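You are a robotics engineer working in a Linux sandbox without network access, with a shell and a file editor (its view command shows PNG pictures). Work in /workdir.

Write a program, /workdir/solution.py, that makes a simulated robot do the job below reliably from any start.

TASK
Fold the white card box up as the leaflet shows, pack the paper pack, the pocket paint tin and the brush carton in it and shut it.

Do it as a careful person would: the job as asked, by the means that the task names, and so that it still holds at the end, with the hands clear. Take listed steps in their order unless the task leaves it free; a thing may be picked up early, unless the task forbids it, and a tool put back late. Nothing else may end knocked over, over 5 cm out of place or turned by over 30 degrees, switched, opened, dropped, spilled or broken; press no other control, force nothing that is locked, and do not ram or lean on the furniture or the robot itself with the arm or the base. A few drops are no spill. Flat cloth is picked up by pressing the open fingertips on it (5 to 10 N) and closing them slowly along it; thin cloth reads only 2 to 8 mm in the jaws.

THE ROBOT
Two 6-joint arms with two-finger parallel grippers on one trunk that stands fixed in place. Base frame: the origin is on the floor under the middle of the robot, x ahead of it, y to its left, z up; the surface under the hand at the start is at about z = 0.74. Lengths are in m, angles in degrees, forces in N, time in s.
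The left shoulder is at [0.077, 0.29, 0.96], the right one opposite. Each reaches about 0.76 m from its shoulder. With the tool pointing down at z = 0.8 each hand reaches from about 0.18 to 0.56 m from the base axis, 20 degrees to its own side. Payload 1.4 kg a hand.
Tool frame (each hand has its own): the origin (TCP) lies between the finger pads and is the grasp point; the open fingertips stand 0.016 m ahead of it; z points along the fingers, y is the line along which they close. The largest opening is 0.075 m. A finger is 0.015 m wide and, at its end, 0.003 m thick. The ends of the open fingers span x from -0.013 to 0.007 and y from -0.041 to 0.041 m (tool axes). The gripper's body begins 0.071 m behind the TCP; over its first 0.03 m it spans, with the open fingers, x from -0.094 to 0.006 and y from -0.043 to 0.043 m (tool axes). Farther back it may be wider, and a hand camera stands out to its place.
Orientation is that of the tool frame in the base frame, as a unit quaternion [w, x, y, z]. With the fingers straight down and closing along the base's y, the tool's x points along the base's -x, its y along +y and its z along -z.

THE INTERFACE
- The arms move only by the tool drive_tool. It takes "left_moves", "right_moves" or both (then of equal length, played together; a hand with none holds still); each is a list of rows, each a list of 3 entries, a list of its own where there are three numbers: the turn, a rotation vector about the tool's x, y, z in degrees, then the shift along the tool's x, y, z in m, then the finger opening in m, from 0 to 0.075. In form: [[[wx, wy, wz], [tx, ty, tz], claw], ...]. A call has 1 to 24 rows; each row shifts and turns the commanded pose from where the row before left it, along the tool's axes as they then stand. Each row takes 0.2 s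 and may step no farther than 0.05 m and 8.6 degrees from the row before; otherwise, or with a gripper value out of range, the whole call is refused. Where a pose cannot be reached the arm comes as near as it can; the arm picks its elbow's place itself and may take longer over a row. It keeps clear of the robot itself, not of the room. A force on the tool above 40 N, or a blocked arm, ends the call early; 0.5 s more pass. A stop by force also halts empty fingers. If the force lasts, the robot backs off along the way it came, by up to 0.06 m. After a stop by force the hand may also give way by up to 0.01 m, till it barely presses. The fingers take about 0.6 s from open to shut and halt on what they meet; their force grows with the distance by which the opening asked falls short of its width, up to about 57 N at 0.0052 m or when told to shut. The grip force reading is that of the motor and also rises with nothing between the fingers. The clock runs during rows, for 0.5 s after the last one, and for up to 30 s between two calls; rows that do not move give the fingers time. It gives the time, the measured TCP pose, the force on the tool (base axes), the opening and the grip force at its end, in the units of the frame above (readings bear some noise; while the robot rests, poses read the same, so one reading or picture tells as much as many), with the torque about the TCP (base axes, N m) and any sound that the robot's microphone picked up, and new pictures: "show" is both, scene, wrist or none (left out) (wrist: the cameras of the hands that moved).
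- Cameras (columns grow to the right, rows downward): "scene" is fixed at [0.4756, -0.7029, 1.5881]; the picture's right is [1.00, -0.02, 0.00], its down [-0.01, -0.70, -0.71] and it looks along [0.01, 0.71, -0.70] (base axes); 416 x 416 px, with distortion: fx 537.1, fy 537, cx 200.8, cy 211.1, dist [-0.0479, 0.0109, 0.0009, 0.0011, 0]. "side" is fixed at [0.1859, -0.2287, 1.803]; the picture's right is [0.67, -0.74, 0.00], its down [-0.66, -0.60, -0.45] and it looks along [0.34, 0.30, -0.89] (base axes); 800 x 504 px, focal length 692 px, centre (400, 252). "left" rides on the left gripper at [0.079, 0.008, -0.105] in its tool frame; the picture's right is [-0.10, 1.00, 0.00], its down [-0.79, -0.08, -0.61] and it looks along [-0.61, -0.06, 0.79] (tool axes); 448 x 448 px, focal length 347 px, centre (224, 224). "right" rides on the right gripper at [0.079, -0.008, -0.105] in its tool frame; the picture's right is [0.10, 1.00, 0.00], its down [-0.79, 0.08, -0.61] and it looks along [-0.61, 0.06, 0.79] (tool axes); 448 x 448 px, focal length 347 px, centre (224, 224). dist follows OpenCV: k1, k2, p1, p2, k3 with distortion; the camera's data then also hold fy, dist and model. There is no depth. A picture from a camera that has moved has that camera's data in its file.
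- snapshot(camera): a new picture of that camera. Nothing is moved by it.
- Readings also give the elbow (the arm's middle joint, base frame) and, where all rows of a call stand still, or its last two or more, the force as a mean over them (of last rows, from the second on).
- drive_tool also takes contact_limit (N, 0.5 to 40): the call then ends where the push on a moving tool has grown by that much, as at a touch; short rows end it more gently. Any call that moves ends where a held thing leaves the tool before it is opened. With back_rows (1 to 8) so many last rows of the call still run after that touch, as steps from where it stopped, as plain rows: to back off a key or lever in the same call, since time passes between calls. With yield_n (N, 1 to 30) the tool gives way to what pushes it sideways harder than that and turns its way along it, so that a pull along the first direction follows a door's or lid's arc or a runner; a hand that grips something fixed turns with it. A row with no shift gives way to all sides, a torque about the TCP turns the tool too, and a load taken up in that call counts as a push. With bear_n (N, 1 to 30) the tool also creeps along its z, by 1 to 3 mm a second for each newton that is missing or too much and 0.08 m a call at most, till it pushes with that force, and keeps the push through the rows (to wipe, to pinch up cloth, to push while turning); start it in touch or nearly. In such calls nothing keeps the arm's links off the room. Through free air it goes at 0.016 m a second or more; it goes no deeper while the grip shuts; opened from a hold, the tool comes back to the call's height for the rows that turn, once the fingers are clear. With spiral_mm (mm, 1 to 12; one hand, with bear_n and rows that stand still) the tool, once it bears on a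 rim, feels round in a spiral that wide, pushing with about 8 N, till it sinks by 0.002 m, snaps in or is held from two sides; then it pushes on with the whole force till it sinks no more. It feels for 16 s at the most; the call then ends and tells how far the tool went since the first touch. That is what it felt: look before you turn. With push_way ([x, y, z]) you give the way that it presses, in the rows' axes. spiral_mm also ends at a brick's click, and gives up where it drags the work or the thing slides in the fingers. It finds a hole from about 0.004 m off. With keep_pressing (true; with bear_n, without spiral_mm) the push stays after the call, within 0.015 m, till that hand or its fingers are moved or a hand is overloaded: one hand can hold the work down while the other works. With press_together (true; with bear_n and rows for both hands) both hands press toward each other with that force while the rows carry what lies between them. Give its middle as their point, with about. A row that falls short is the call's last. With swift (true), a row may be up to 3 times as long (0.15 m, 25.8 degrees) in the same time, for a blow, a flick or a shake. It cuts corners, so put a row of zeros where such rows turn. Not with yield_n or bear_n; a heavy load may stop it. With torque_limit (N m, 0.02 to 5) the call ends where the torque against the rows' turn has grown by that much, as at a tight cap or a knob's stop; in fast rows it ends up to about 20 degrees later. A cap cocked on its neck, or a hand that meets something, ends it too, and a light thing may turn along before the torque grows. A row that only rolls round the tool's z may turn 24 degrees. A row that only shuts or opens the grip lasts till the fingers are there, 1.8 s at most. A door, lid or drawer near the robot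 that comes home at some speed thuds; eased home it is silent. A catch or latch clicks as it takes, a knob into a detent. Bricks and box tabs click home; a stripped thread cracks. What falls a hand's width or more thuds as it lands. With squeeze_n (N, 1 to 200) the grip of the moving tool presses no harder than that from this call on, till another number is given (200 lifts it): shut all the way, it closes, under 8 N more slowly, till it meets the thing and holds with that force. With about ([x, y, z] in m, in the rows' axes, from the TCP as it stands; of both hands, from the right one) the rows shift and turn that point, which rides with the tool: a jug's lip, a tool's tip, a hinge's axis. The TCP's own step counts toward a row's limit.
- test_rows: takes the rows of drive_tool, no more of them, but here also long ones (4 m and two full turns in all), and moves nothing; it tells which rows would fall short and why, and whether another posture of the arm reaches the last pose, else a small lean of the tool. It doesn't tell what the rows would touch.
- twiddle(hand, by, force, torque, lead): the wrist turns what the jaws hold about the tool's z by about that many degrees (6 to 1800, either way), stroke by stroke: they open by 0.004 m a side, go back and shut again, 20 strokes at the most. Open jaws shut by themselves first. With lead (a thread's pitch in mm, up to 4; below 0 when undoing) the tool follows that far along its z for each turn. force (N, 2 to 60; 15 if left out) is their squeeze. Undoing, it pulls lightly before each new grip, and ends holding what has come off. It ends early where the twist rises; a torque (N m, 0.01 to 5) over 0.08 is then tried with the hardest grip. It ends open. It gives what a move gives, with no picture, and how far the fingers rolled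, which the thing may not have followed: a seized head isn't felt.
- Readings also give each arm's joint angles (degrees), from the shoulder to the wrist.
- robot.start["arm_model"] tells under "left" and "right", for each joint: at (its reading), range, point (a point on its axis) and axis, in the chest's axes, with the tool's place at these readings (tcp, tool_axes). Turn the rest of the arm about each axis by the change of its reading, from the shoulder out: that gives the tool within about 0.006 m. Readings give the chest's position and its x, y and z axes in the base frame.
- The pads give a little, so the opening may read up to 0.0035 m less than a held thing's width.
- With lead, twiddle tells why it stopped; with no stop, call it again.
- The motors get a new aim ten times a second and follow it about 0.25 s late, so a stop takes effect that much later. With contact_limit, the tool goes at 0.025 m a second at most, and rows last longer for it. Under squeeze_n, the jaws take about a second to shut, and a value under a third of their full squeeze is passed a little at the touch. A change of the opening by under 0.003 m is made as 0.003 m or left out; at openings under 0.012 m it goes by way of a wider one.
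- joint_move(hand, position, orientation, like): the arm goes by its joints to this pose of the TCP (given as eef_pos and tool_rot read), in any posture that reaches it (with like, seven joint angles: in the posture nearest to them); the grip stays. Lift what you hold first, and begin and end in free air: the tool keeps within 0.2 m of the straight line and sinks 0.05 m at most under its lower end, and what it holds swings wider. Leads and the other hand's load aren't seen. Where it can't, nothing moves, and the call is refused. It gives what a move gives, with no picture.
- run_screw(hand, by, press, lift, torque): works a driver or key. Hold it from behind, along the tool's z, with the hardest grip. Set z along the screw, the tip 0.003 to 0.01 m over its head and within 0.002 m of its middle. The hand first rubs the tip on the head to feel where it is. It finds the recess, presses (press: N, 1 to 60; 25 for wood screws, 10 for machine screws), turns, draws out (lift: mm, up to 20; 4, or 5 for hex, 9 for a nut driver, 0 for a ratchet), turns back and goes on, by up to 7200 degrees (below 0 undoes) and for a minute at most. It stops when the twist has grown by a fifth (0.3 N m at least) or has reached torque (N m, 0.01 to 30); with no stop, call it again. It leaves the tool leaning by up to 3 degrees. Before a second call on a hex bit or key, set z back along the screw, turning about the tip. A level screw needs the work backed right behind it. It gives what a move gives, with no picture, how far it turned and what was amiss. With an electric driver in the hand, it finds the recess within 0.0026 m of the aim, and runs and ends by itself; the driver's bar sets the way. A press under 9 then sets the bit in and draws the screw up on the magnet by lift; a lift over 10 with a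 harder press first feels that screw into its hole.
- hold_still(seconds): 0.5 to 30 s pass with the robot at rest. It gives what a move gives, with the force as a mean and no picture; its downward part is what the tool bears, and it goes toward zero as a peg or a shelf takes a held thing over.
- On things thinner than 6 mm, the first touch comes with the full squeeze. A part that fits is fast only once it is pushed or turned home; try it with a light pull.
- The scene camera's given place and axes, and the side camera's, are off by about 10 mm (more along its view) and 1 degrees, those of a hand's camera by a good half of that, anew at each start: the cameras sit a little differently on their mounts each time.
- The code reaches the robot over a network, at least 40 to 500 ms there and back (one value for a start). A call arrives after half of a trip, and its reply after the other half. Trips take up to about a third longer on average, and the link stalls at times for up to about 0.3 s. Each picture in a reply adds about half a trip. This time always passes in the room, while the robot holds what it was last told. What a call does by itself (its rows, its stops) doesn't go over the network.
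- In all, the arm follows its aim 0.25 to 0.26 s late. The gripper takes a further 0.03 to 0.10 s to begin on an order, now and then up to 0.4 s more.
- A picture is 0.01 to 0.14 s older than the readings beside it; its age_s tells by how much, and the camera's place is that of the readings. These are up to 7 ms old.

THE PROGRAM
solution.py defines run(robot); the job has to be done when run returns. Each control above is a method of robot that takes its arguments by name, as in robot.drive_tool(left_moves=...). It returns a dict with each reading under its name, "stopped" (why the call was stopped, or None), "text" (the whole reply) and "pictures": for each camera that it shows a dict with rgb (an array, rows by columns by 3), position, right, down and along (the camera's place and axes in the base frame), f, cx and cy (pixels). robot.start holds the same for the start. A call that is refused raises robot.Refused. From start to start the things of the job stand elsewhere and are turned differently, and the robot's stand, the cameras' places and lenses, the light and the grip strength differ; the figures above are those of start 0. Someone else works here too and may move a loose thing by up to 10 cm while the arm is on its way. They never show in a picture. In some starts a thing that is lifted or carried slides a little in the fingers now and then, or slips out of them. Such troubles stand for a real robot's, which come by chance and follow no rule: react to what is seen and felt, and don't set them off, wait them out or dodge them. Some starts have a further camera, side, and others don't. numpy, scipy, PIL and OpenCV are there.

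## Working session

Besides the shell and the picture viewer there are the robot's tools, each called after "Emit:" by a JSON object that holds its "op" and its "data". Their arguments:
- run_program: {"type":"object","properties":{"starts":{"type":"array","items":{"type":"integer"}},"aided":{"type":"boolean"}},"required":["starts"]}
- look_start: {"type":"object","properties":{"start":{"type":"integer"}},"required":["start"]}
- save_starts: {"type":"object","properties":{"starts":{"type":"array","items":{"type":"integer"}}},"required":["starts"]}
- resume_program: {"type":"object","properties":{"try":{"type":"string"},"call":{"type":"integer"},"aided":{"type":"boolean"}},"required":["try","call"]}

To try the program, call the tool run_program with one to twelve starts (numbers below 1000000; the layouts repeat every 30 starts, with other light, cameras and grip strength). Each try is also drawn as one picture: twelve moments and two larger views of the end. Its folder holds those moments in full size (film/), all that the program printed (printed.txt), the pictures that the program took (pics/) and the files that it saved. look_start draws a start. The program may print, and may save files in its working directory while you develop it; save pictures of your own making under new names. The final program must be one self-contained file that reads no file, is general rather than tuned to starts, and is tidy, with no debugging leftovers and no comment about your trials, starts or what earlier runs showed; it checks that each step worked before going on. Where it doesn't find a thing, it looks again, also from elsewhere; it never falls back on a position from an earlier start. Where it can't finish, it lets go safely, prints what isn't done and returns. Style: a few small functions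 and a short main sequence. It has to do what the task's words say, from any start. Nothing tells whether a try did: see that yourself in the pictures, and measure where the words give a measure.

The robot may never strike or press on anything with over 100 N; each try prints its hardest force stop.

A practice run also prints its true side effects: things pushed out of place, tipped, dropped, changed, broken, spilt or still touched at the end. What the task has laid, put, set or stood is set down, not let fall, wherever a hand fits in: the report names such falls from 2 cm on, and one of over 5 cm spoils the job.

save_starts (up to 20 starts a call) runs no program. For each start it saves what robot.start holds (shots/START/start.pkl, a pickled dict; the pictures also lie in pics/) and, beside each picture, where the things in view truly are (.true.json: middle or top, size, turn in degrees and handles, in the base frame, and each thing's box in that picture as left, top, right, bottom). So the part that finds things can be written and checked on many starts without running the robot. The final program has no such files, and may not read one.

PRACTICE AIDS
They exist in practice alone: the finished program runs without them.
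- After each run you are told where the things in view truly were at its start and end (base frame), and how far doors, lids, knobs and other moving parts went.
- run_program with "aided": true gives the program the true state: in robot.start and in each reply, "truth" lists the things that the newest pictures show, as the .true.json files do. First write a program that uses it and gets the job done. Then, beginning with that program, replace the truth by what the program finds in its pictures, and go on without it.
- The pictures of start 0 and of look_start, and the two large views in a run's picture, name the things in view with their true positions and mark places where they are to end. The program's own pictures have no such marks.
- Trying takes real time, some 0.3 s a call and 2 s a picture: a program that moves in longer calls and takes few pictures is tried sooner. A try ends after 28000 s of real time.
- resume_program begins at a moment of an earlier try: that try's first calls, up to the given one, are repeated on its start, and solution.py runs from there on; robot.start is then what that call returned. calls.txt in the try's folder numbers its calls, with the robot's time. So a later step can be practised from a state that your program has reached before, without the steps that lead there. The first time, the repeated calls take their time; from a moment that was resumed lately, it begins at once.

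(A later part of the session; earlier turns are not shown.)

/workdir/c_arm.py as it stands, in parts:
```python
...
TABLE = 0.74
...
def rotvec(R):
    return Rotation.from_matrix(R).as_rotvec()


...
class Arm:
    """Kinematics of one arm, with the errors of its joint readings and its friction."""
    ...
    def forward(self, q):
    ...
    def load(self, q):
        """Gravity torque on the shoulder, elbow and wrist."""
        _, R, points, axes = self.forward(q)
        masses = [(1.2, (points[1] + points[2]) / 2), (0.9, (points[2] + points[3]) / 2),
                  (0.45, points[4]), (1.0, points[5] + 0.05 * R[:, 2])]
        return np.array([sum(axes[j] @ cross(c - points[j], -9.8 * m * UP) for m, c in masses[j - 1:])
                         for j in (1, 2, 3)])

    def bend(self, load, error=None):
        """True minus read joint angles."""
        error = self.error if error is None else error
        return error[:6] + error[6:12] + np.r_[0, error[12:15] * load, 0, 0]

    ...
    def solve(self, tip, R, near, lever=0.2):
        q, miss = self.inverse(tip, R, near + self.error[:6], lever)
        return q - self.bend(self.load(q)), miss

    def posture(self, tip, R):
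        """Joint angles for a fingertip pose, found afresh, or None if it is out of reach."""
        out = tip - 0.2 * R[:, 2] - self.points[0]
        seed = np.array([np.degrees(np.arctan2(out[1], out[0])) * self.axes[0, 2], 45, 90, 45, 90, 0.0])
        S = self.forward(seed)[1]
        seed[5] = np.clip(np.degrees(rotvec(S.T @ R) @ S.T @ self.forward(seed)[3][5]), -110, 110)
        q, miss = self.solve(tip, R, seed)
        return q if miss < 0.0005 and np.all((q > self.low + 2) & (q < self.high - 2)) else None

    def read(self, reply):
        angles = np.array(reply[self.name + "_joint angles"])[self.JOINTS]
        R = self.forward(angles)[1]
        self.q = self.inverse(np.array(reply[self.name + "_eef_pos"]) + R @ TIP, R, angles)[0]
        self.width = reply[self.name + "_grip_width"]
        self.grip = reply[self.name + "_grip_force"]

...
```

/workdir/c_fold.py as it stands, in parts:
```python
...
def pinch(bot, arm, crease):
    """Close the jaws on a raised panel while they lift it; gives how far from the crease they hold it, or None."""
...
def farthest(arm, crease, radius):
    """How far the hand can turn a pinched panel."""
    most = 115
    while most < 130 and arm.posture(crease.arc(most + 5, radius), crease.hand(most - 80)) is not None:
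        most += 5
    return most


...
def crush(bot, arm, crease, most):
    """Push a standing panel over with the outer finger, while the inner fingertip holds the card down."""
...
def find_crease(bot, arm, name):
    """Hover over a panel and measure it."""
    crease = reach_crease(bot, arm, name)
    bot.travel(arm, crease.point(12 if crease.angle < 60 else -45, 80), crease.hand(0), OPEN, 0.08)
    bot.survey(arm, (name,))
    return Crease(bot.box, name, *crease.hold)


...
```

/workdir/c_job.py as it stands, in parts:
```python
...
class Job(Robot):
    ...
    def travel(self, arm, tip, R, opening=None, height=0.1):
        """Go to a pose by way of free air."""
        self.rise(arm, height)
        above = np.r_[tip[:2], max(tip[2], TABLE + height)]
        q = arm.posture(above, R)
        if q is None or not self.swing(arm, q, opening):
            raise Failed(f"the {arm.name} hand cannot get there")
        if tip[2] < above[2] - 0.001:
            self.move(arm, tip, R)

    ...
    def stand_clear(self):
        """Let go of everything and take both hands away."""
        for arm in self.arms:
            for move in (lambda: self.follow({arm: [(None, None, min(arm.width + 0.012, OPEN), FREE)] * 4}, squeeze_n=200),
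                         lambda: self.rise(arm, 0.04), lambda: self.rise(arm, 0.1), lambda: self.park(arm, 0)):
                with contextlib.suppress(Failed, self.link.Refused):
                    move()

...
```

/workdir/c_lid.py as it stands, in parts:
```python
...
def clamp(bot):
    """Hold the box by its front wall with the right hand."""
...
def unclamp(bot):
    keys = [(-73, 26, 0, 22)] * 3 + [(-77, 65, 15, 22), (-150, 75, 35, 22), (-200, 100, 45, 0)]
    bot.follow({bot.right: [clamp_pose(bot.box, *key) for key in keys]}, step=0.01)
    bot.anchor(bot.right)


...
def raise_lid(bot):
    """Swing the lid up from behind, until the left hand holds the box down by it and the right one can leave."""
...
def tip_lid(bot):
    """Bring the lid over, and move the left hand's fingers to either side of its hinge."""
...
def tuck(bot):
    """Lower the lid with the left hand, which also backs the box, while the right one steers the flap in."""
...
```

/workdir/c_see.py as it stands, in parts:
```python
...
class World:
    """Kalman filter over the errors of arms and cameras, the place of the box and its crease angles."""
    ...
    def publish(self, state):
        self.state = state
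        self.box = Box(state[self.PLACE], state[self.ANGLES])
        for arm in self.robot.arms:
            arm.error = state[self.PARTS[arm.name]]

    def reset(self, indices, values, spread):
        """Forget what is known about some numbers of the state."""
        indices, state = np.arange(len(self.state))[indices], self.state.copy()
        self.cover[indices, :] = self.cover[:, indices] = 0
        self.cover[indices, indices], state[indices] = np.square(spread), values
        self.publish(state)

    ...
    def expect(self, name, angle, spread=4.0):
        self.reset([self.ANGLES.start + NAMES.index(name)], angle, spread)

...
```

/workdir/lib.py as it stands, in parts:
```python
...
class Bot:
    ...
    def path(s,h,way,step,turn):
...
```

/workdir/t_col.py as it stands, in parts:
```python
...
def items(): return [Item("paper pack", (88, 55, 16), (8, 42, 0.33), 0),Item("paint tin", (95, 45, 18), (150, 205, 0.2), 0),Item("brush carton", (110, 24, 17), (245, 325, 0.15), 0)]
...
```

```bash
cd /workdir && python3 - <<'E'
s=open('c_arm.py').read()
old=s[s.index('    def posture(self'):s.index('    def read(self')]
new='''    def posture(self, tip, R, exact=True):
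        """Joint angles for a fingertip pose, or None if it is out of reach; unless exact, the hand may turn a little less."""
        out = tip - 0.2 * R[:, 2] - self.points[0]
        seed = np.array([np.degrees(np.arctan2(out[1], out[0])) * self.axes[0, 2], 45, 90, 45, 90, 0.0])
        S = self.forward(seed)[1]
        seed[5] = np.clip(np.degrees(rotvec(S.T @ R) @ S.T @ self.forward(seed)[3][5]), -110, 110)
        q, miss = self.solve(tip, R, seed)
        if exact:
            return q if miss < 0.0005 and np.all((q > self.low + 2) & (q < self.high - 2)) else None
        q, miss = self.solve(tip, R, q, 0.02)
        return np.clip(q, self.low + 1, self.high - 1) if miss < 0.003 else None

'''
open('c_arm.py','w').write(s.replace(old,new))
s=open('c_job.py').read()
s=s.replace("q = arm.posture(above, R)\n","q = arm.posture(above, R, exact=False)\n")
open('c_job.py','w').write(s)
E
cat > mc.py <<'E'
import sys,pickle,collections,io
sys.path.insert(0,'/workdir')
import dev
for n in('say','status','check','joints','lid_state','roll_state','save','prised','item'): setattr(dev,n,lambda *a,**k:None)
from c_main import *
import c_lid
st=pickle.load(open('shots/0/start.pkl','rb'))
class L:
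    start=st;Refused=ValueError
    def hold_still(s,**k):pass
rng=np.random.default_rng(int(sys.argv[1]));res=collections.Counter();soft=collections.Counter()
class B(Job):
    W=0.003
    def play(s,tracks,**k):
        for a,t in tracks.items():
            a.aim=a.q=t[-1][0];a.opening=t[-1][1];a.push=t[-1][2];a.width=max(a.opening,s.W);a.grip=5
        s.clicks=2
        return True
    def survey(s,*a):pass
    def travel(s,arm,tip,R,opening=None,height=0.1):
        if arm.posture(np.r_[tip[:2],max(tip[2],TABLE+height)],R) is None: soft[s.now,arm.name]+=1
        super().travel(arm,tip,R,opening,height)
    def picture(s,n): raise KeyError
c_lid.lid_angle=lambda *a:150
def panel(bot,name):
    for ang,f in((0,prise),(30,lambda b,a,c:bend(b,a,c,pinch(b,a,c),farthest(a,c,30))),(75,lambda b,a,c:name in('inner','flap') or crush(b,a,c,155))):
        bot.world.expect(name,ang);f(bot,bot.left,find_crease(bot,bot.left,name))
def lid(bot):
    bot.picture=lambda n:None
    raise_lid(bot);tip_lid(bot);tuck(bot)
for k in range(int(sys.argv[2])):
    bot=B(L());bot.place=np.array([rng.choice([408,422.]),197,-1])
    x=bot.world.state.copy()
    for n in('left','right'): x[World.PARTS[n]][:]=rng.normal(size=21)*Arm.SPREAD
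    bot.world.publish(x)
    P=bot.place+rng.choice([-1,1],3)*[14,15,4]
    steps=[(n,0.003,panel,n) for n in FLAT]+[(n,0.003,fold_ear,n+' ear',a) for n,a in(("left back", 92), ("right back", 92), ("right front", 86), ("left front", 86))]+[('front',0.009,fold_front),('clamp',0.009,lambda b:(clamp(b),unclamp(b))),('lid',0.009,lid),('check',0,check_shut),('home',0,press_home)]
    for name,W,f,*a in steps:
        bot.now,bot.W=name,W;bot.__dict__.pop('picture',None)
        bot.world.reset(World.PLACE,P-[0,45*(name in('check','home')),0],[1,1,1]);bot.stand_clear()
        try: f(bot,*a)
        except Failed as e: res[name,str(e)]+=1;print(name,e,P)
        except KeyError: pass
print(res,soft)
E
nproc; for i in 1 2 3; do OMP_NUM_THREADS=1 timeout 550 python3 mc.py $i 25 > /tmp/mc$i.txt 2>&1 & done; wait; tail -n 12 /tmp/mc?.txt
```

```text
2
==> /tmp/mc1.txt <==
Counter() Counter({('right front', 'left'): 2})

==> /tmp/mc2.txt <==
Counter() Counter({('right front', 'left'): 3})

==> /tmp/mc3.txt <==
Counter() Counter({('right front', 'left'): 2})
```

Emit:
{"op": "run_program", "data": {"starts": [267,270,271,272,273,274,275,276,277,278,279,280]}}

```text
start 267: the program ran to its end; ended at 1356 s after 671 calls; force stops 0; side effects: none; picture: runs/131_start267/film.png
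truly, at the start (base frame, m): white card box middle [0.498, 0.18, 0.741], turned -33.0 degrees; paper pack middle [0.5, -0.081, 0.748], turned -116.0 degrees; white card box inside top [0.499, 0.182, 0.743], turned -33.0 degrees; pocket paint tin middle [0.673, -0.099, 0.749], turned -93.0 degrees; brush carton middle [0.771, -0.176, 0.748], turned 28.0 degrees; white card box left front ear middle [0.349, 0.154, 0.741], turned to -0.0 degrees (shut 90.0, open 0.0); white card box left side middle [0.404, 0.24, 0.741], turned to -0.0 degrees (shut 90.0, open 0.0); white card box wall top middle [0.428, 0.071, 0.741], turned to -0.0 degrees (shut 90.0, open 0.0); white card box front wall middle [0.443, 0.095, 0.741], turned to -0.0 degrees (shut 90.0, open 0.0); white card box inner wall middle [0.413, 0.047, 0.741], turned to 0.0 degrees (shut 90.0, open 0.0); white card box left back ear middle [0.458, 0.326, 0.741], turned to 0.0 degrees (shut 90.0, open 0.0); white card box right front ear middle [0.537, 0.034, 0.741], turned to -0.0 degrees (shut 90.0, open 0.0); white card box back wall middle [0.553, 0.266, 0.741], turned to -0.0 degrees (shut 90.0, open 0.0); white card box right side middle [0.592, 0.12, 0.741], turned to 0.0 degrees (shut 90.0, open 0.0); white card box left lid wing middle [0.521, 0.405, 0.741], turned to 0.0 degrees (shut 90.0, open 0.0); white card box right back ear middle [0.646, 0.206, 0.741], turned to 0.0 degrees (shut 90.0, open 0.0)
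truly, at the end (base frame, m): white card box middle [0.413, 0.151, 0.741], turned 0.0 degrees; pocket paint tin middle [0.392, 0.123, 0.752], turned 179.0 degrees; brush carton middle [0.464, 0.15, 0.751], turned -90.0 degrees; white card box left back ear middle [0.355, 0.225, 0.767], turned to 89.4 degrees (shut 90.0, open 0.0); brass thumb nut middle [0.419, 0.65, 0.746], turned -90.0 degrees; white card box back wall middle [0.414, 0.229, 0.767], turned to 87.6 degrees (shut 90.0, open 0.0); brass thumb nut middle [0.419, 0.71, 0.746], turned -90.0 degrees; white card box left lid wing middle [0.331, 0.156, 0.77], turned to 89.0 degrees (shut 90.0, open 0.0); white card box left side middle [0.327, 0.151, 0.767], turned to 89.7 degrees (shut 90.0, open 0.0); white card box lid middle [0.413, 0.158, 0.789], turned to 94.4 degrees (shut 90.0, open 0.0); white card box right back ear middle [0.472, 0.224, 0.767], turned to 89.5 degrees (shut 90.0, open 0.0); white page block middle [0.584, 0.616, 0.801], turned 0.0 degrees
truly, parts that move: white card box left front ear turns from 90 (shut) to 0 (open) degrees: -0 at the start, -7.8 to 153.8 on the way, 89.6 at the end; white card box left side turns from 90 (shut) to 0 (open) degrees: -0 at the start, -0 to 138.3 on the way, 89.7 at the end; white card box wall top turns from 90 (shut) to 0 (open) degrees: -0 at the start, -0 to 93.7 on the way, 93.4 at the end; white card box front wall turns from 90 (shut) to 0 (open) degrees: -0 at the start, -1.1 to 90.8 on the way, 89.5 at the end; white card box inner wall turns from 90 (shut) to 0 (open) degrees: 0 at the start, 0 to 124.3 on the way, 86.8 at the end; white card box left back ear turns from 90 (shut) to 0 (open) degrees: 0 at the start, -7.8 to 160.4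 on the way, 89.4 at the end; white card box right front ear turns from 90 (shut) to 0 (open) degrees: -0 at the start, -11.9 to 153.9 on the way, 89.6 at the end; white card box back wall turns from 90 (shut) to 0 (open) degrees: -0 at the start, -1.3 to 90.5 on the way, 87.6 at the end

start 270: the program ran to its end; ended at 1304 s after 647 calls; force stops 0; side effects: none; picture: runs/131_start270/film.png
truly, at the start (base frame, m): white card box middle [0.475, 0.132, 0.741], turned 18.0 degrees; paper pack middle [0.602, -0.117, 0.748], turned 168.0 degrees; white card box inside top [0.474, 0.134, 0.743], turned 18.0 degrees; pocket paint tin middle [0.498, -0.129, 0.749], turned -110.0 degrees; brush carton middle [0.69, -0.188, 0.748], turned 177.0 degrees; white card box left side middle [0.368, 0.097, 0.741], turned to 0.0 degrees (shut 90.0, open 0.0); white card box left back ear middle [0.337, 0.194, 0.741], turned to 0.0 degrees (shut 90.0, open 0.0); white card box left front ear middle [0.401, 0.0, 0.741], turned to -0.0 degrees (shut 90.0, open 0.0); white card box back wall middle [0.443, 0.229, 0.741], turned to -0.0 degrees (shut 90.0, open 0.0); white card box left lid wing middle [0.316, 0.292, 0.741], turned to 0.0 degrees (shut 90.0, open 0.0); white card box front wall middle [0.506, 0.035, 0.741], turned to -0.0 degrees (shut 90.0, open 0.0); white card box wall top middle [0.515, 0.008, 0.741], turned to -0.0 degrees (shut 90.0, open 0.0); white card box lid middle [0.413, 0.32, 0.741], turned to -0.0 degrees (shut 90.0, open 0.0); white card box inner wall middle [0.524, -0.018, 0.741], turned to -0.0 degrees (shut 90.0, open 0.0); white card box right side middle [0.581, 0.167, 0.741], turned to -0.0 degrees (shut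 90.0, open 0.0); white card box right back ear middle [0.549, 0.263, 0.741], turned to 0.0 degrees (shut 90.0, open 0.0)
truly, at the end (base frame, m): white card box middle [0.412, 0.149, 0.741], turned -1.0 degrees; paper pack middle [0.39, 0.187, 0.751], turned 179.0 degrees; pocket paint tin middle [0.389, 0.127, 0.752], turned 179.0 degrees; brush carton middle [0.462, 0.151, 0.751], turned 88.0 degrees; white card box left back ear middle [0.354, 0.224, 0.767], turned to 89.4 degrees (shut 90.0, open 0.0); white card box back wall middle [0.413, 0.227, 0.767], turned to 87.5 degrees (shut 90.0, open 0.0); brass thumb nut middle [0.419, 0.7, 0.746], turned -90.0 degrees; white card box left side middle [0.325, 0.151, 0.767], turned to 89.6 degrees (shut 90.0, open 0.0); white card box right back ear middle [0.471, 0.222, 0.767], turned to 89.4 degrees (shut 90.0, open 0.0); white card box lid middle [0.412, 0.156, 0.79], turned to 93.8 degrees (shut 90.0, open 0.0); brass thumb nut middle [0.419, 0.76, 0.746], turned -90.0 degrees
truly, parts that move: white card box left side turns from 90 (shut) to 0 (open) degrees: 0 at the start, 0 to 137.6 on the way, 89.6 at the end; white card box left back ear turns from 90 (shut) to 0 (open) degrees: 0 at the start, -6.2 to 161 on the way, 89.4 at the end; white card box left front ear turns from 90 (shut) to 0 (open) degrees: -0 at the start, -6.3 to 153.3 on the way, 89.6 at the end; white card box back wall turns from 90 (shut) to 0 (open) degrees: -0 at the start, -1.3 to 90.5 on the way, 87.5 at the end; white card box left lid wing turns from 90 (shut) to 0 (open) degrees: 0 at the start, 0 to 153.4 on the way, 88.6 at the end; white card box front wall turns from 90 (shut) to 0 (open) degrees: -0 at the start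, -2.5 to 90.8 on the way, 89.5 at the end; white card box wall top turns from 90 (shut) to 0 (open) degrees: -0 at the start, -0 to 92.5 on the way, 92.4 at the end; white card box lid turns from 90 (shut) to 0 (open) degrees: -0 at the start, -0.7 to 93.8 on the way, 93.8 at the end

start 271: the program ran to its end; ended at 1271 s after 589 calls; force stops 0; side effects: none; picture: runs/131_start271/film.png
truly, at the start (base frame, m): white card box middle [0.436, 0.172, 0.741], turned 2.0 degrees; paper pack middle [0.46, -0.147, 0.748], turned -83.0 degrees; white card box inside top [0.436, 0.174, 0.743], turned 2.0 degrees; pocket paint tin middle [0.348, -0.154, 0.749], turned -93.0 degrees; brush carton middle [0.58, -0.144, 0.748], turned 17.0 degrees; white card box left side middle [0.325, 0.169, 0.741], turned to 0.0 degrees (shut 90.0, open 0.0); white card box left back ear middle [0.321, 0.27, 0.741], turned to 0.0 degrees (shut 90.0, open 0.0); white card box back wall middle [0.433, 0.274, 0.741], turned to -0.0 degrees (shut 90.0, open 0.0); white card box left front ear middle [0.328, 0.066, 0.741], turned to -0.0 degrees (shut 90.0, open 0.0); white card box front wall middle [0.439, 0.071, 0.741], turned to -0.0 degrees (shut 90.0, open 0.0); white card box left lid wing middle [0.329, 0.37, 0.741], turned to 0.0 degrees (shut 90.0, open 0.0); white card box wall top middle [0.44, 0.042, 0.741], turned to -0.0 degrees (shut 90.0, open 0.0); white card box lid middle [0.43, 0.37, 0.741], turned to 0.0 degrees (shut 90.0, open 0.0); white card box right side middle [0.548, 0.176, 0.741], turned to 0.0 degrees (shut 90.0, open 0.0); white card box inner wall middle [0.441, 0.014, 0.741], turned to -0.0 degrees (shut 90.0, open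 0.0); white card box right back ear middle [0.544, 0.277, 0.741], turned to 0.0 degrees (shut 90.0, open 0.0)
truly, at the end (base frame, m): white card box middle [0.404, 0.155, 0.741], turned 1.0 degrees; paper pack middle [0.381, 0.187, 0.751], turned -178.0 degrees; pocket paint tin middle [0.382, 0.127, 0.752], turned -179.0 degrees; brush carton middle [0.452, 0.16, 0.751], turned -89.0 degrees; white card box left back ear middle [0.344, 0.227, 0.767], turned to 89.4 degrees (shut 90.0, open 0.0); white card box back wall middle [0.402, 0.232, 0.767], turned to 87.6 degrees (shut 90.0, open 0.0); white page block middle [0.484, 0.666, 0.801], turned 0.0 degrees; white card box left lid wing middle [0.321, 0.157, 0.771], turned to 87.9 degrees (shut 90.0, open 0.0); white card box left side middle [0.317, 0.153, 0.767], turned to 89.5 degrees (shut 90.0, open 0.0); white card box right back ear middle [0.461, 0.23, 0.767], turned to 89.4 degrees (shut 90.0, open 0.0); white card box lid middle [0.404, 0.162, 0.79], turned to 93.9 degrees (shut 90.0, open 0.0); slotted block middle [0.484, 0.71, 0.753], turned -90.0 degrees
truly, parts that move: white card box left side turns from 90 (shut) to 0 (open) degrees: 0 at the start, 0 to 139.8 on the way, 89.5 at the end; white card box left back ear turns from 90 (shut) to 0 (open) degrees: 0 at the start, -10.9 to 160 on the way, 89.4 at the end; white card box back wall turns from 90 (shut) to 0 (open) degrees: -0 at the start, -1.3 to 90.5 on the way, 87.6 at the end; white card box left front ear turns from 90 (shut) to 0 (open) degrees: -0 at the start, -10.9 to 153.1 on the way, 89.6 at the end; white card box front wall turns from 90 (shut) to 0 (open) degrees: -0 at the start, -0.7 to 91.9 on the way, 89.4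 at the end; white card box left lid wing turns from 90 (shut) to 0 (open) degrees: 0 at the start, 0 to 153 on the way, 87.9 at the end; white card box wall top turns from 90 (shut) to 0 (open) degrees: -0 at the start, -0.2 to 92.7 on the way, 91.4 at the end; white card box lid turns from 90 (shut) to 0 (open) degrees: 0 at the start, -1 to 94 on the way, 93.9 at the end

start 272: the program ran to its end; ended at 1342 s after 667 calls; force stops 0; side effects: none; picture: runs/131_start272/film.png
truly, at the start (base frame, m): white card box middle [0.55, 0.295, 0.741], turned 35.0 degrees; paper pack middle [0.544, -0.012, 0.748], turned -94.0 degrees; white card box inside top [0.549, 0.296, 0.743], turned 35.0 degrees; pocket paint tin middle [0.433, 0.028, 0.749], turned 117.0 degrees; brush carton middle [0.703, -0.062, 0.748], turned 9.0 degrees; white card box left back ear middle [0.4, 0.314, 0.741], turned to 0.0 degrees (shut 90.0, open 0.0); white card box left side middle [0.458, 0.231, 0.741], turned to 0.0 degrees (shut 90.0, open 0.0); white card box left lid wing middle [0.352, 0.402, 0.741], turned to 0.0 degrees (shut 90.0, open 0.0); white card box left front ear middle [0.516, 0.147, 0.741], turned to -0.0 degrees (shut 90.0, open 0.0); white card box back wall middle [0.492, 0.378, 0.741], turned to -0.0 degrees (shut 90.0, open 0.0); white card box lid middle [0.437, 0.458, 0.741], turned to -0.0 degrees (shut 90.0, open 0.0); white card box front wall middle [0.608, 0.211, 0.741], turned to -0.0 degrees (shut 90.0, open 0.0); white card box lid flap middle [0.384, 0.533, 0.741], turned to 0.0 degrees (shut 90.0, open 0.0); white card box wall top middle [0.624, 0.188, 0.741], turned to -0.0 degrees (shut 90.0, open 0.0); white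 card box inner wall middle [0.64, 0.165, 0.741], turned to -0.0 degrees (shut 90.0, open 0.0); white card box right back ear middle [0.583, 0.441, 0.741], turned to 0.0 degrees (shut 90.0, open 0.0)
truly, at the end (base frame, m): white card box middle [0.411, 0.143, 0.741], turned -2.0 degrees; paper pack middle [0.391, 0.179, 0.751], turned 179.0 degrees; white card box inside top [0.411, 0.145, 0.743], turned -2.0 degrees; pocket paint tin middle [0.387, 0.119, 0.752], turned -2.0 degrees; brush carton middle [0.46, 0.143, 0.751], turned -92.0 degrees; white card box left back ear middle [0.355, 0.218, 0.767], turned to 89.4 degrees (shut 90.0, open 0.0); white card box back wall middle [0.413, 0.221, 0.767], turned to 87.5 degrees (shut 90.0, open 0.0); white card box left lid wing middle [0.329, 0.15, 0.771], turned to 87.9 degrees (shut 90.0, open 0.0); white card box left side middle [0.325, 0.146, 0.767], turned to 89.7 degrees (shut 90.0, open 0.0); white card box right back ear middle [0.472, 0.215, 0.767], turned to 89.4 degrees (shut 90.0, open 0.0); white card box lid middle [0.411, 0.15, 0.791], turned to 93.2 degrees (shut 90.0, open 0.0)
truly, parts that move: white card box left back ear turns from 90 (shut) to 0 (open) degrees: 0 at the start, -6.3 to 160 on the way, 89.4 at the end; white card box left side turns from 90 (shut) to 0 (open) degrees: 0 at the start, 0 to 137.6 on the way, 89.7 at the end; white card box left lid wing turns from 90 (shut) to 0 (open) degrees: 0 at the start, 0 to 149.4 on the way, 87.9 at the end; white card box left front ear turns from 90 (shut) to 0 (open) degrees: -0 at the start, -6.3 to 154.1 on the way, 89.6 at the end; white card box back wall turns from 90 (shut) to 0 (open) degrees: -0 at the start, -1.5 to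 90.5 on the way, 87.5 at the end; white card box lid turns from 90 (shut) to 0 (open) degrees: -0 at the start, -1.2 to 95 on the way, 93.2 at the end; white card box front wall turns from 90 (shut) to 0 (open) degrees: -0 at the start, -1.8 to 91.1 on the way, 89.4 at the end; white card box lid flap turns from 90 (shut) to 0 (open) degrees: 0 at the start, 0 to 122 on the way, 86.4 at the end

start 273: the program ran to its end; ended at 1261 s after 647 calls; force stops 0; side effects: none; picture: runs/131_start273/film.png
truly, at the start (base frame, m): white card box middle [0.448, 0.217, 0.741], turned 25.0 degrees; paper pack middle [0.453, -0.08, 0.748], turned 85.0 degrees; white card box inside top [0.448, 0.218, 0.743], turned 25.0 degrees; pocket paint tin middle [0.339, -0.091, 0.749], turned -176.0 degrees; brush carton middle [0.568, -0.048, 0.748], turned 18.0 degrees; white card box left side middle [0.347, 0.171, 0.741], turned to 0.0 degrees (shut 90.0, open 0.0); white card box left back ear middle [0.305, 0.263, 0.741], turned to 0.0 degrees (shut 90.0, open 0.0); white card box left front ear middle [0.389, 0.077, 0.741], turned to -0.0 degrees (shut 90.0, open 0.0); white card box back wall middle [0.406, 0.31, 0.741], turned to -0.0 degrees (shut 90.0, open 0.0); white card box left lid wing middle [0.273, 0.358, 0.741], turned to 0.0 degrees (shut 90.0, open 0.0); white card box front wall middle [0.491, 0.124, 0.741], turned to -0.0 degrees (shut 90.0, open 0.0); white card box wall top middle [0.502, 0.099, 0.741], turned to -0.0 degrees (shut 90.0, open 0.0); white card box lid middle [0.366, 0.397, 0.741], turned to 0.0 degrees (shut 90.0, open 0.0); white card box inner wall middle [0.514, 0.073, 0.741], turned to -0.0 degrees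 (shut 90.0, open 0.0); white card box right side middle [0.55, 0.263, 0.741], turned to 0.0 degrees (shut 90.0, open 0.0); white card box right back ear middle [0.508, 0.355, 0.741], turned to 0.0 degrees (shut 90.0, open 0.0)
truly, at the end (base frame, m): white card box middle [0.412, 0.147, 0.741], turned -1.0 degrees; white card box inside top [0.412, 0.149, 0.743], turned -1.0 degrees; pocket paint tin middle [0.39, 0.121, 0.752], turned 179.0 degrees; brush carton middle [0.462, 0.145, 0.751], turned -91.0 degrees; white card box left back ear middle [0.355, 0.222, 0.767], turned to 89.9 degrees (shut 90.0, open 0.0); brass thumb nut middle [0.319, 0.75, 0.746], turned -90.0 degrees; white card box back wall middle [0.414, 0.225, 0.767], turned to 87.7 degrees (shut 90.0, open 0.0); white page block middle [0.484, 0.716, 0.801], turned 0.0 degrees; white card box left lid wing middle [0.33, 0.154, 0.769], turned to 88.7 degrees (shut 90.0, open 0.0); white card box left side middle [0.326, 0.149, 0.767], turned to 89.7 degrees (shut 90.0, open 0.0); white card box right back ear middle [0.472, 0.22, 0.767], turned to 89.8 degrees (shut 90.0, open 0.0); white card box lid middle [0.412, 0.155, 0.788], turned to 94.9 degrees (shut 90.0, open 0.0); blue divider middle [0.49, 0.761, 0.801], turned 0.0 degrees; slotted block middle [0.484, 0.76, 0.753], turned -90.0 degrees
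truly, parts that move: white card box left side turns from 90 (shut) to 0 (open) degrees: 0 at the start, 0 to 137.6 on the way, 89.7 at the end; white card box left back ear turns from 90 (shut) to 0 (open) degrees: 0 at the start, -6.2 to 160 on the way, 89.9 at the end; white card box left front ear turns from 90 (shut) to 0 (open) degrees: -0 at the start, -6.3 to 153.5 on the way, 89.6 at the end; white card box back wall turns from 90 (shut) to 0 (open) degrees: -0 at the start, -1.2 to 90.6 on the way, 87.7 at the end; white card box left lid wing turns from 90 (shut) to 0 (open) degrees: 0 at the start, 0 to 153.1 on the way, 88.7 at the end; white card box front wall turns from 90 (shut) to 0 (open) degrees: -0 at the start, -0.5 to 91.8 on the way, 89.5 at the end; white card box wall top turns from 90 (shut) to 0 (open) degrees: -0 at the start, -0 to 93.8 on the way, 93.7 at the end; white card box lid turns from 90 (shut) to 0 (open) degrees: 0 at the start, -0.9 to 95 on the way, 94.9 at the end

start 274: the program ran to its end; ended at 1318 s after 651 calls; force stops 0; side effects: none; picture: runs/131_start274/film.png
truly, at the start (base frame, m): white card box middle [0.435, 0.203, 0.741], turned 10.0 degrees; paper pack middle [0.315, -0.061, 0.748], turned -128.0 degrees; white card box inside top [0.435, 0.205, 0.743], turned 10.0 degrees; pocket paint tin middle [0.248, -0.205, 0.749], turned -55.0 degrees; brush carton middle [0.45, -0.212, 0.748], turned -170.0 degrees; white card box left side middle [0.325, 0.184, 0.741], turned to 0.0 degrees (shut 90.0, open 0.0); white card box left front ear middle [0.342, 0.083, 0.741], turned to -0.0 degrees (shut 90.0, open 0.0); white card box left back ear middle [0.309, 0.284,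 0.741], turned to 0.0 degrees (shut 90.0, open 0.0); white card box front wall middle [0.452, 0.103, 0.741], turned to -0.0 degrees (shut 90.0, open 0.0); white card box back wall middle [0.418, 0.303, 0.741], turned to -0.0 degrees (shut 90.0, open 0.0); white card box wall top middle [0.457, 0.075, 0.741], turned to -0.0 degrees (shut 90.0, open 0.0); white card box inner wall middle [0.462, 0.047, 0.741], turned to 0.0 degrees (shut 90.0, open 0.0); white card box left lid wing middle [0.302, 0.385, 0.741], turned to 0.0 degrees (shut 90.0, open 0.0); white card box lid middle [0.402, 0.399, 0.741], turned to 0.0 degrees (shut 90.0, open 0.0); white card box right side middle [0.545, 0.222, 0.741], turned to 0.0 degrees (shut 90.0, open 0.0); white card box right front ear middle [0.562, 0.121, 0.741], turned to -0.0 degrees (shut 90.0, open 0.0)
truly, at the end (base frame, m): white card box middle [0.411, 0.187, 0.741], turned -1.0 degrees; paper pack middle [0.386, 0.225, 0.751], turned 179.0 degrees; white card box inside top [0.411, 0.189, 0.743], turned -1.0 degrees; pocket paint tin middle [0.248, -0.201, 0.762], turned -53.0 degrees; brush carton middle [0.45, -0.212, 0.748], turned -170.0 degrees; white card box left lid wing middle [0.333, 0.39, 0.761], turned to 89.6 degrees (shut 90.0, open 0.0); white card box lid flap middle [0.417, 0.467, 0.759], turned to 59.8 degrees (shut 90.0, open 0.0); white page block middle [0.434, 0.616, 0.801], turned 0.0 degrees; white card box lid middle [0.415, 0.385, 0.741], turned to 0.0 degrees (shut 90.0, open 0.0); white card box left back ear middle [0.354, 0.263, 0.767], turned to 87.8 degrees (shut 90.0, open 0.0); blue divider middle [0.44, 0.661, 0.801], turned 0.0 degrees; white card box back wall middle [0.413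, 0.289, 0.741], turned to -0.0 degrees (shut 90.0, open 0.0); brown page block middle [0.434, 0.704, 0.801], turned 0.0 degrees; slotted block middle [0.434, 0.66, 0.753], turned -90.0 degrees; white card box right lid wing middle [0.498, 0.387, 0.761], turned to 89.0 degrees (shut 90.0, open 0.0); white card box left side middle [0.324, 0.189, 0.767], turned to 89.0 degrees (shut 90.0, open 0.0)
truly, parts that move: white card box left side turns from 90 (shut) to 0 (open) degrees: 0 at the start, 0 to 136.6 on the way, 89 at the end; white card box left front ear turns from 90 (shut) to 0 (open) degrees: -0 at the start, -4.3 to 154.3 on the way, 89.6 at the end; white card box left back ear turns from 90 (shut) to 0 (open) degrees: 0 at the start, -4.3 to 160.2 on the way, 87.8 at the end; white card box front wall turns from 90 (shut) to 0 (open) degrees: -0 at the start, -0.7 to 91.6 on the way, 89.5 at the end; white card box back wall turns from 90 (shut) to 0 (open) degrees: -0 at the start, -1.3 to 1.5 on the way, -0 at the end; white card box wall top turns from 90 (shut) to 0 (open) degrees: -0 at the start, -0.1 to 85.4 on the way, 82 at the end; white card box inner wall turns from 90 (shut) to 0 (open) degrees: 0 at the start, 0 to 122.5 on the way, 97.1 at the end; white card box left lid wing turns from 90 (shut) to 0 (open) degrees: 0 at the start, 0 to 154 on the way, 89.6 at the end

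start 275: the program ran to its end; ended at 1437 s after 651 calls; force stops 0; side effects: none; picture: runs/131_start275/film.png
truly, at the start (base frame, m): white card box middle [0.391, 0.192, 0.741], turned 7.0 degrees; paper pack middle [0.422, -0.097, 0.748], turned 174.0 degrees; white card box inside top [0.391, 0.193, 0.743], turned 7.0 degrees; pocket paint tin middle [0.295, -0.016, 0.749], turned -99.0 degrees; brush carton middle [0.48, -0.009, 0.748], turned 22.0 degrees; white card box inner wall middle [0.41, 0.035, 0.741], turned to -0.0 degrees (shut 90.0, open 0.0); white card box left side middle [0.28, 0.179, 0.741], turned to 0.0 degrees (shut 90.0, open 0.0); white card box left front ear middle [0.293, 0.077, 0.741], turned to -0.0 degrees (shut 90.0, open 0.0); white card box wall top middle [0.407, 0.062, 0.741], turned to -0.0 degrees (shut 90.0, open 0.0); white card box left back ear middle [0.269, 0.279, 0.741], turned to 0.0 degrees (shut 90.0, open 0.0); white card box front wall middle [0.403, 0.091, 0.741], turned to -0.0 degrees (shut 90.0, open 0.0); white card box back wall middle [0.379, 0.293, 0.741], turned to -0.0 degrees (shut 90.0, open 0.0); white card box left lid wing middle [0.267, 0.38, 0.741], turned to 0.0 degrees (shut 90.0, open 0.0); white card box right side middle [0.502, 0.205, 0.741], turned to 0.0 degrees (shut 90.0, open 0.0); white card box right front ear middle [0.514, 0.103, 0.741], turned to -0.0 degrees (shut 90.0, open 0.0); white card box lid middle [0.368, 0.389, 0.741], turned to 0.0 degrees (shut 90.0, open 0.0)
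truly, at the end (base frame, m): white card box middle [0.408, 0.151, 0.741], turned 2.0 degrees; paper pack middle [0.383, 0.186, 0.751], turned -179.0 degrees; white card box inside top [0.407, 0.152, 0.743], turned 2.0 degrees; pocket paint tin middle [0.387, 0.123, 0.752], turned -178.0 degrees; brush carton middle [0.455, 0.152, 0.751], turned -89.0 degrees; white card box left back ear middle [0.347, 0.223, 0.767], turned to 89.5 degrees (shut 90.0, open 0.0); white card box back wall middle [0.405, 0.228, 0.767], turned to 88.1 degrees (shut 90.0, open 0.0); white card box left lid wing middle [0.325, 0.153, 0.769], turned to 87.9 degrees (shut 90.0, open 0.0); white card box left side middle [0.321, 0.148, 0.767], turned to 89.6 degrees (shut 90.0, open 0.0); white page block middle [0.484, 0.716, 0.801], turned 0.0 degrees; white card box right back ear middle [0.464, 0.226, 0.767], turned to 89.5 degrees (shut 90.0, open 0.0); white card box lid middle [0.407, 0.157, 0.788], turned to 94.5 degrees (shut 90.0, open 0.0); blue divider middle [0.49, 0.761, 0.801], turned 0.0 degrees
truly, parts that move: white card box inner wall turns from 90 (shut) to 0 (open) degrees: -0 at the start, -0 to 123.2 on the way, 87.7 at the end; white card box left side turns from 90 (shut) to 0 (open) degrees: 0 at the start, 0 to 136 on the way, 89.6 at the end; white card box left front ear turns from 90 (shut) to 0 (open) degrees: -0 at the start, -3.1 to 153.8 on the way, 89.6 at the end; white card box wall top turns from 90 (shut) to 0 (open) degrees: -0 at the start, -0.1 to 92.9 on the way, 92.8 at the end; white card box left back ear turns from 90 (shut) to 0 (open) degrees: 0 at the start, -3.1 to 160.1 on the way, 89.5 at the end; white card box front wall turns from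 90 (shut) to 0 (open) degrees: -0 at the start, -2.5 to 91.4 on the way, 89.5 at the end; white card box back wall turns from 90 (shut) to 0 (open) degrees: -0 at the start, -1.7 to 90.6 on the way, 88.1 at the end; white card box left lid wing turns from 90 (shut) to 0 (open) degrees: 0 at the start, 0 to 150.5 on the way, 87.9 at the end

start 276: the program ran to its end; ended at 1215 s after 622 calls; force stops 2, the hardest at 44 N; side effects: none; picture: runs/131_start276/film.png
truly, at the start (base frame, m): white card box middle [0.404, 0.084, 0.741], turned 2.0 degrees; paper pack middle [0.381, -0.217, 0.748], turned 167.0 degrees; white card box inside top [0.404, 0.086, 0.743], turned 2.0 degrees; pocket paint tin middle [0.246, -0.172, 0.749], turned -12.0 degrees; brush carton middle [0.505, -0.221, 0.748], turned 44.0 degrees; white card box inner wall middle [0.41, -0.074, 0.741], turned to -0.0 degrees (shut 90.0, open 0.0); white card box left side middle [0.292, 0.079, 0.741], turned to 0.0 degrees (shut 90.0, open 0.0); white card box wall top middle [0.409, -0.046, 0.741], turned to -0.0 degrees (shut 90.0, open 0.0); white card box left front ear middle [0.297, -0.023, 0.741], turned to -0.0 degrees (shut 90.0, open 0.0); white card box left back ear middle [0.288, 0.18, 0.741], turned to 0.0 degrees (shut 90.0, open 0.0); white card box front wall middle [0.408, -0.018, 0.741], turned to -0.0 degrees (shut 90.0, open 0.0); white card box back wall middle [0.4, 0.186, 0.741], turned to -0.0 degrees (shut 90.0, open 0.0); white card box left lid wing middle [0.294, 0.281, 0.741], turned to 0.0 degrees (shut 90.0, open 0.0); white card box right front ear middle [0.519, -0.014, 0.741], turned to -0.0 degrees (shut 90.0, open 0.0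); white card box lid middle [0.395, 0.282, 0.741], turned to 0.0 degrees (shut 90.0, open 0.0); white card box right side middle [0.515, 0.089, 0.741], turned to 0.0 degrees (shut 90.0, open 0.0)
truly, at the end (base frame, m): white card box middle [0.359, 0.175, 0.741], turned -53.0 degrees; paper pack middle [0.345, 0.209, 0.751], turned 124.0 degrees; white card box inside top [0.361, 0.176, 0.743], turned -53.0 degrees; pocket paint tin middle [0.302, 0.177, 0.752], turned -53.0 degrees; brush carton middle [0.377, 0.133, 0.751], turned -129.0 degrees; white card box left lid wing middle [0.407, 0.319, 0.834], turned to 77.5 degrees (shut 90.0, open 0.0); white page block middle [0.434, 0.566, 0.801], turned 0.0 degrees; white card box left side middle [0.307, 0.245, 0.767], turned to 88.8 degrees (shut 90.0, open 0.0); white card box lid flap middle [0.471, 0.259, 0.896], turned to 102.7 degrees (shut 90.0, open 0.0); white card box left back ear middle [0.382, 0.266, 0.767], turned to 91.1 degrees (shut 90.0, open 0.0); slotted block middle [0.434, 0.61, 0.753], turned -90.0 degrees; white card box lid middle [0.473, 0.261, 0.827], turned to 57.0 degrees (shut 90.0, open 0.0); white card box wall top middle [0.301, 0.131, 0.792], turned to 83.0 degrees (shut 90.0, open 0.0); white card box back wall middle [0.44, 0.236, 0.749], turned to 18.5 degrees (shut 90.0, open 0.0); white card box inner wall middle [0.304, 0.134, 0.768], turned to 96.1 degrees (shut 90.0, open 0.0); white card box front wall middle [0.298, 0.129, 0.767], turned to 89.5 degrees (shut 90.0, open 0.0)
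truly, parts that move: white card box inner wall turns from 90 (shut) to 0 (open) degrees: -0 at the start, -0 to 122.6 on the way, 96.1 at the end; white card box left side turns from 90 (shut) to 0 (open) degrees: 0 at the start, 0 to 135.7 on the way, 88.8 at the end; white card box wall top turns from 90 (shut) to 0 (open) degrees: -0 at the start, -0.1 to 88.5 on the way, 83 at the end; white card box left front ear turns from 90 (shut) to 0 (open) degrees: -0 at the start, -2.5 to 153.6 on the way, 89.6 at the end; white card box left back ear turns from 90 (shut) to 0 (open) degrees: 0 at the start, -2.5 to 160.3 on the way, 91.1 at the end; white card box front wall turns from 90 (shut) to 0 (open) degrees: -0 at the start, -2.8 to 90.9 on the way, 89.5 at the end; white card box back wall turns from 90 (shut) to 0 (open) degrees: -0 at the start, -1.2 to 79.2 on the way, 18.5 at the end; white card box left lid wing turns from 90 (shut) to 0 (open) degrees: 0 at the start, 0 to 151.7 on the way, 77.5 at the end

start 277: the program ran to its end; ended at 1407 s after 642 calls; force stops 0; side effects: none; picture: runs/131_start277/film.png
truly, at the start (base frame, m): white card box middle [0.442, 0.291, 0.741], turned 141.0 degrees; paper pack middle [0.483, -0.062, 0.748], turned 162.0 degrees; white card box inside top [0.441, 0.289, 0.743], turned 141.0 degrees; pocket paint tin middle [0.327, -0.148, 0.749], turned 128.0 degrees; brush carton middle [0.609, -0.11, 0.748], turned 85.0 degrees; white card box right back ear middle [0.292, 0.281, 0.741], turned to 0.0 degrees (shut 90.0, open 0.0); white card box right side middle [0.355, 0.36, 0.741], turned to 0.0 degrees (shut 90.0, open 0.0); white card box back wall middle [0.379, 0.211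, 0.741], turned to -0.0 degrees (shut 90.0, open 0.0); white card box right lid wing middle [0.237, 0.197, 0.741], turned to 0.0 degrees (shut 90.0, open 0.0); white card box lid middle [0.318, 0.136, 0.741], turned to 0.0 degrees (shut 90.0, open 0.0); white card box right front ear middle [0.419, 0.44, 0.741], turned to -0.0 degrees (shut 90.0, open 0.0); white card box front wall middle [0.506, 0.37, 0.741], turned to -0.0 degrees (shut 90.0, open 0.0); white card box left back ear middle [0.466, 0.142, 0.741], turned to 0.0 degrees (shut 90.0, open 0.0); white card box left side middle [0.529, 0.221, 0.741], turned to -0.0 degrees (shut 90.0, open 0.0); white card box wall top middle [0.524, 0.392, 0.741], turned to -0.0 degrees (shut 90.0, open 0.0); white card box left lid wing middle [0.395, 0.07, 0.741], turned to 0.0 degrees (shut 90.0, open 0.0)
truly, at the end (base frame, m): white card box middle [0.392, 0.154, 0.741], turned 2.0 degrees; white card box inside top [0.392, 0.155, 0.743], turned 2.0 degrees; pocket paint tin middle [0.37, 0.128, 0.752], turned -178.0 degrees; brush carton middle [0.441, 0.157, 0.751], turned -87.0 degrees; brass thumb nut middle [0.319, 0.7, 0.746], turned -90.0 degrees; white card box left back ear middle [0.331, 0.225, 0.767], turned to 89.4 degrees (shut 90.0, open 0.0); white card box back wall middle [0.39, 0.231, 0.767], turned to 87.5 degrees (shut 90.0, open 0.0); brass thumb nut middle [0.319, 0.76, 0.746], turned -90.0 degrees; white page block middle [0.484, 0.666, 0.801], turned 0.0 degrees; white card box left side middle [0.306, 0.15, 0.767], turned to 89.5 degrees (shut 90.0, open 0.0); white card box right back ear middle [0.448, 0.229, 0.767], turned to 89.4 degrees (shut 90.0, open 0.0); blue divider middle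 [0.49, 0.711, 0.801], turned 0.0 degrees; white card box lid middle [0.392, 0.161, 0.79], turned to 93.9 degrees (shut 90.0, open 0.0); slotted block middle [0.484, 0.71, 0.753], turned -90.0 degrees; brown page block middle [0.484, 0.754, 0.801], turned 0.0 degrees
truly, parts that move: white card box right back ear turns from 90 (shut) to 0 (open) degrees: 0 at the start, -11.1 to 162.2 on the way, 89.4 at the end; white card box right side turns from 90 (shut) to 0 (open) degrees: 0 at the start, 0 to 139.9 on the way, 89.5 at the end; white card box back wall turns from 90 (shut) to 0 (open) degrees: -0 at the start, -1.3 to 90.5 on the way, 87.5 at the end; white card box right lid wing turns from 90 (shut) to 0 (open) degrees: 0 at the start, 0 to 156.2 on the way, 88.6 at the end; white card box lid turns from 90 (shut) to 0 (open) degrees: 0 at the start, -0.8 to 93.9 on the way, 93.9 at the end; white card box right front ear turns from 90 (shut) to 0 (open) degrees: -0 at the start, -11.1 to 157.7 on the way, 89.6 at the end; white card box front wall turns from 90 (shut) to 0 (open) degrees: -0 at the start, -1.3 to 90.9 on the way, 89.5 at the end; white card box left back ear turns from 90 (shut) to 0 (open) degrees: 0 at the start, -7.2 to 159.5 on the way, 89.4 at the end

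start 278: the program ran to its end; ended at 1455 s after 664 calls; force stops 0; side effects: none; picture: runs/131_start278/film.png
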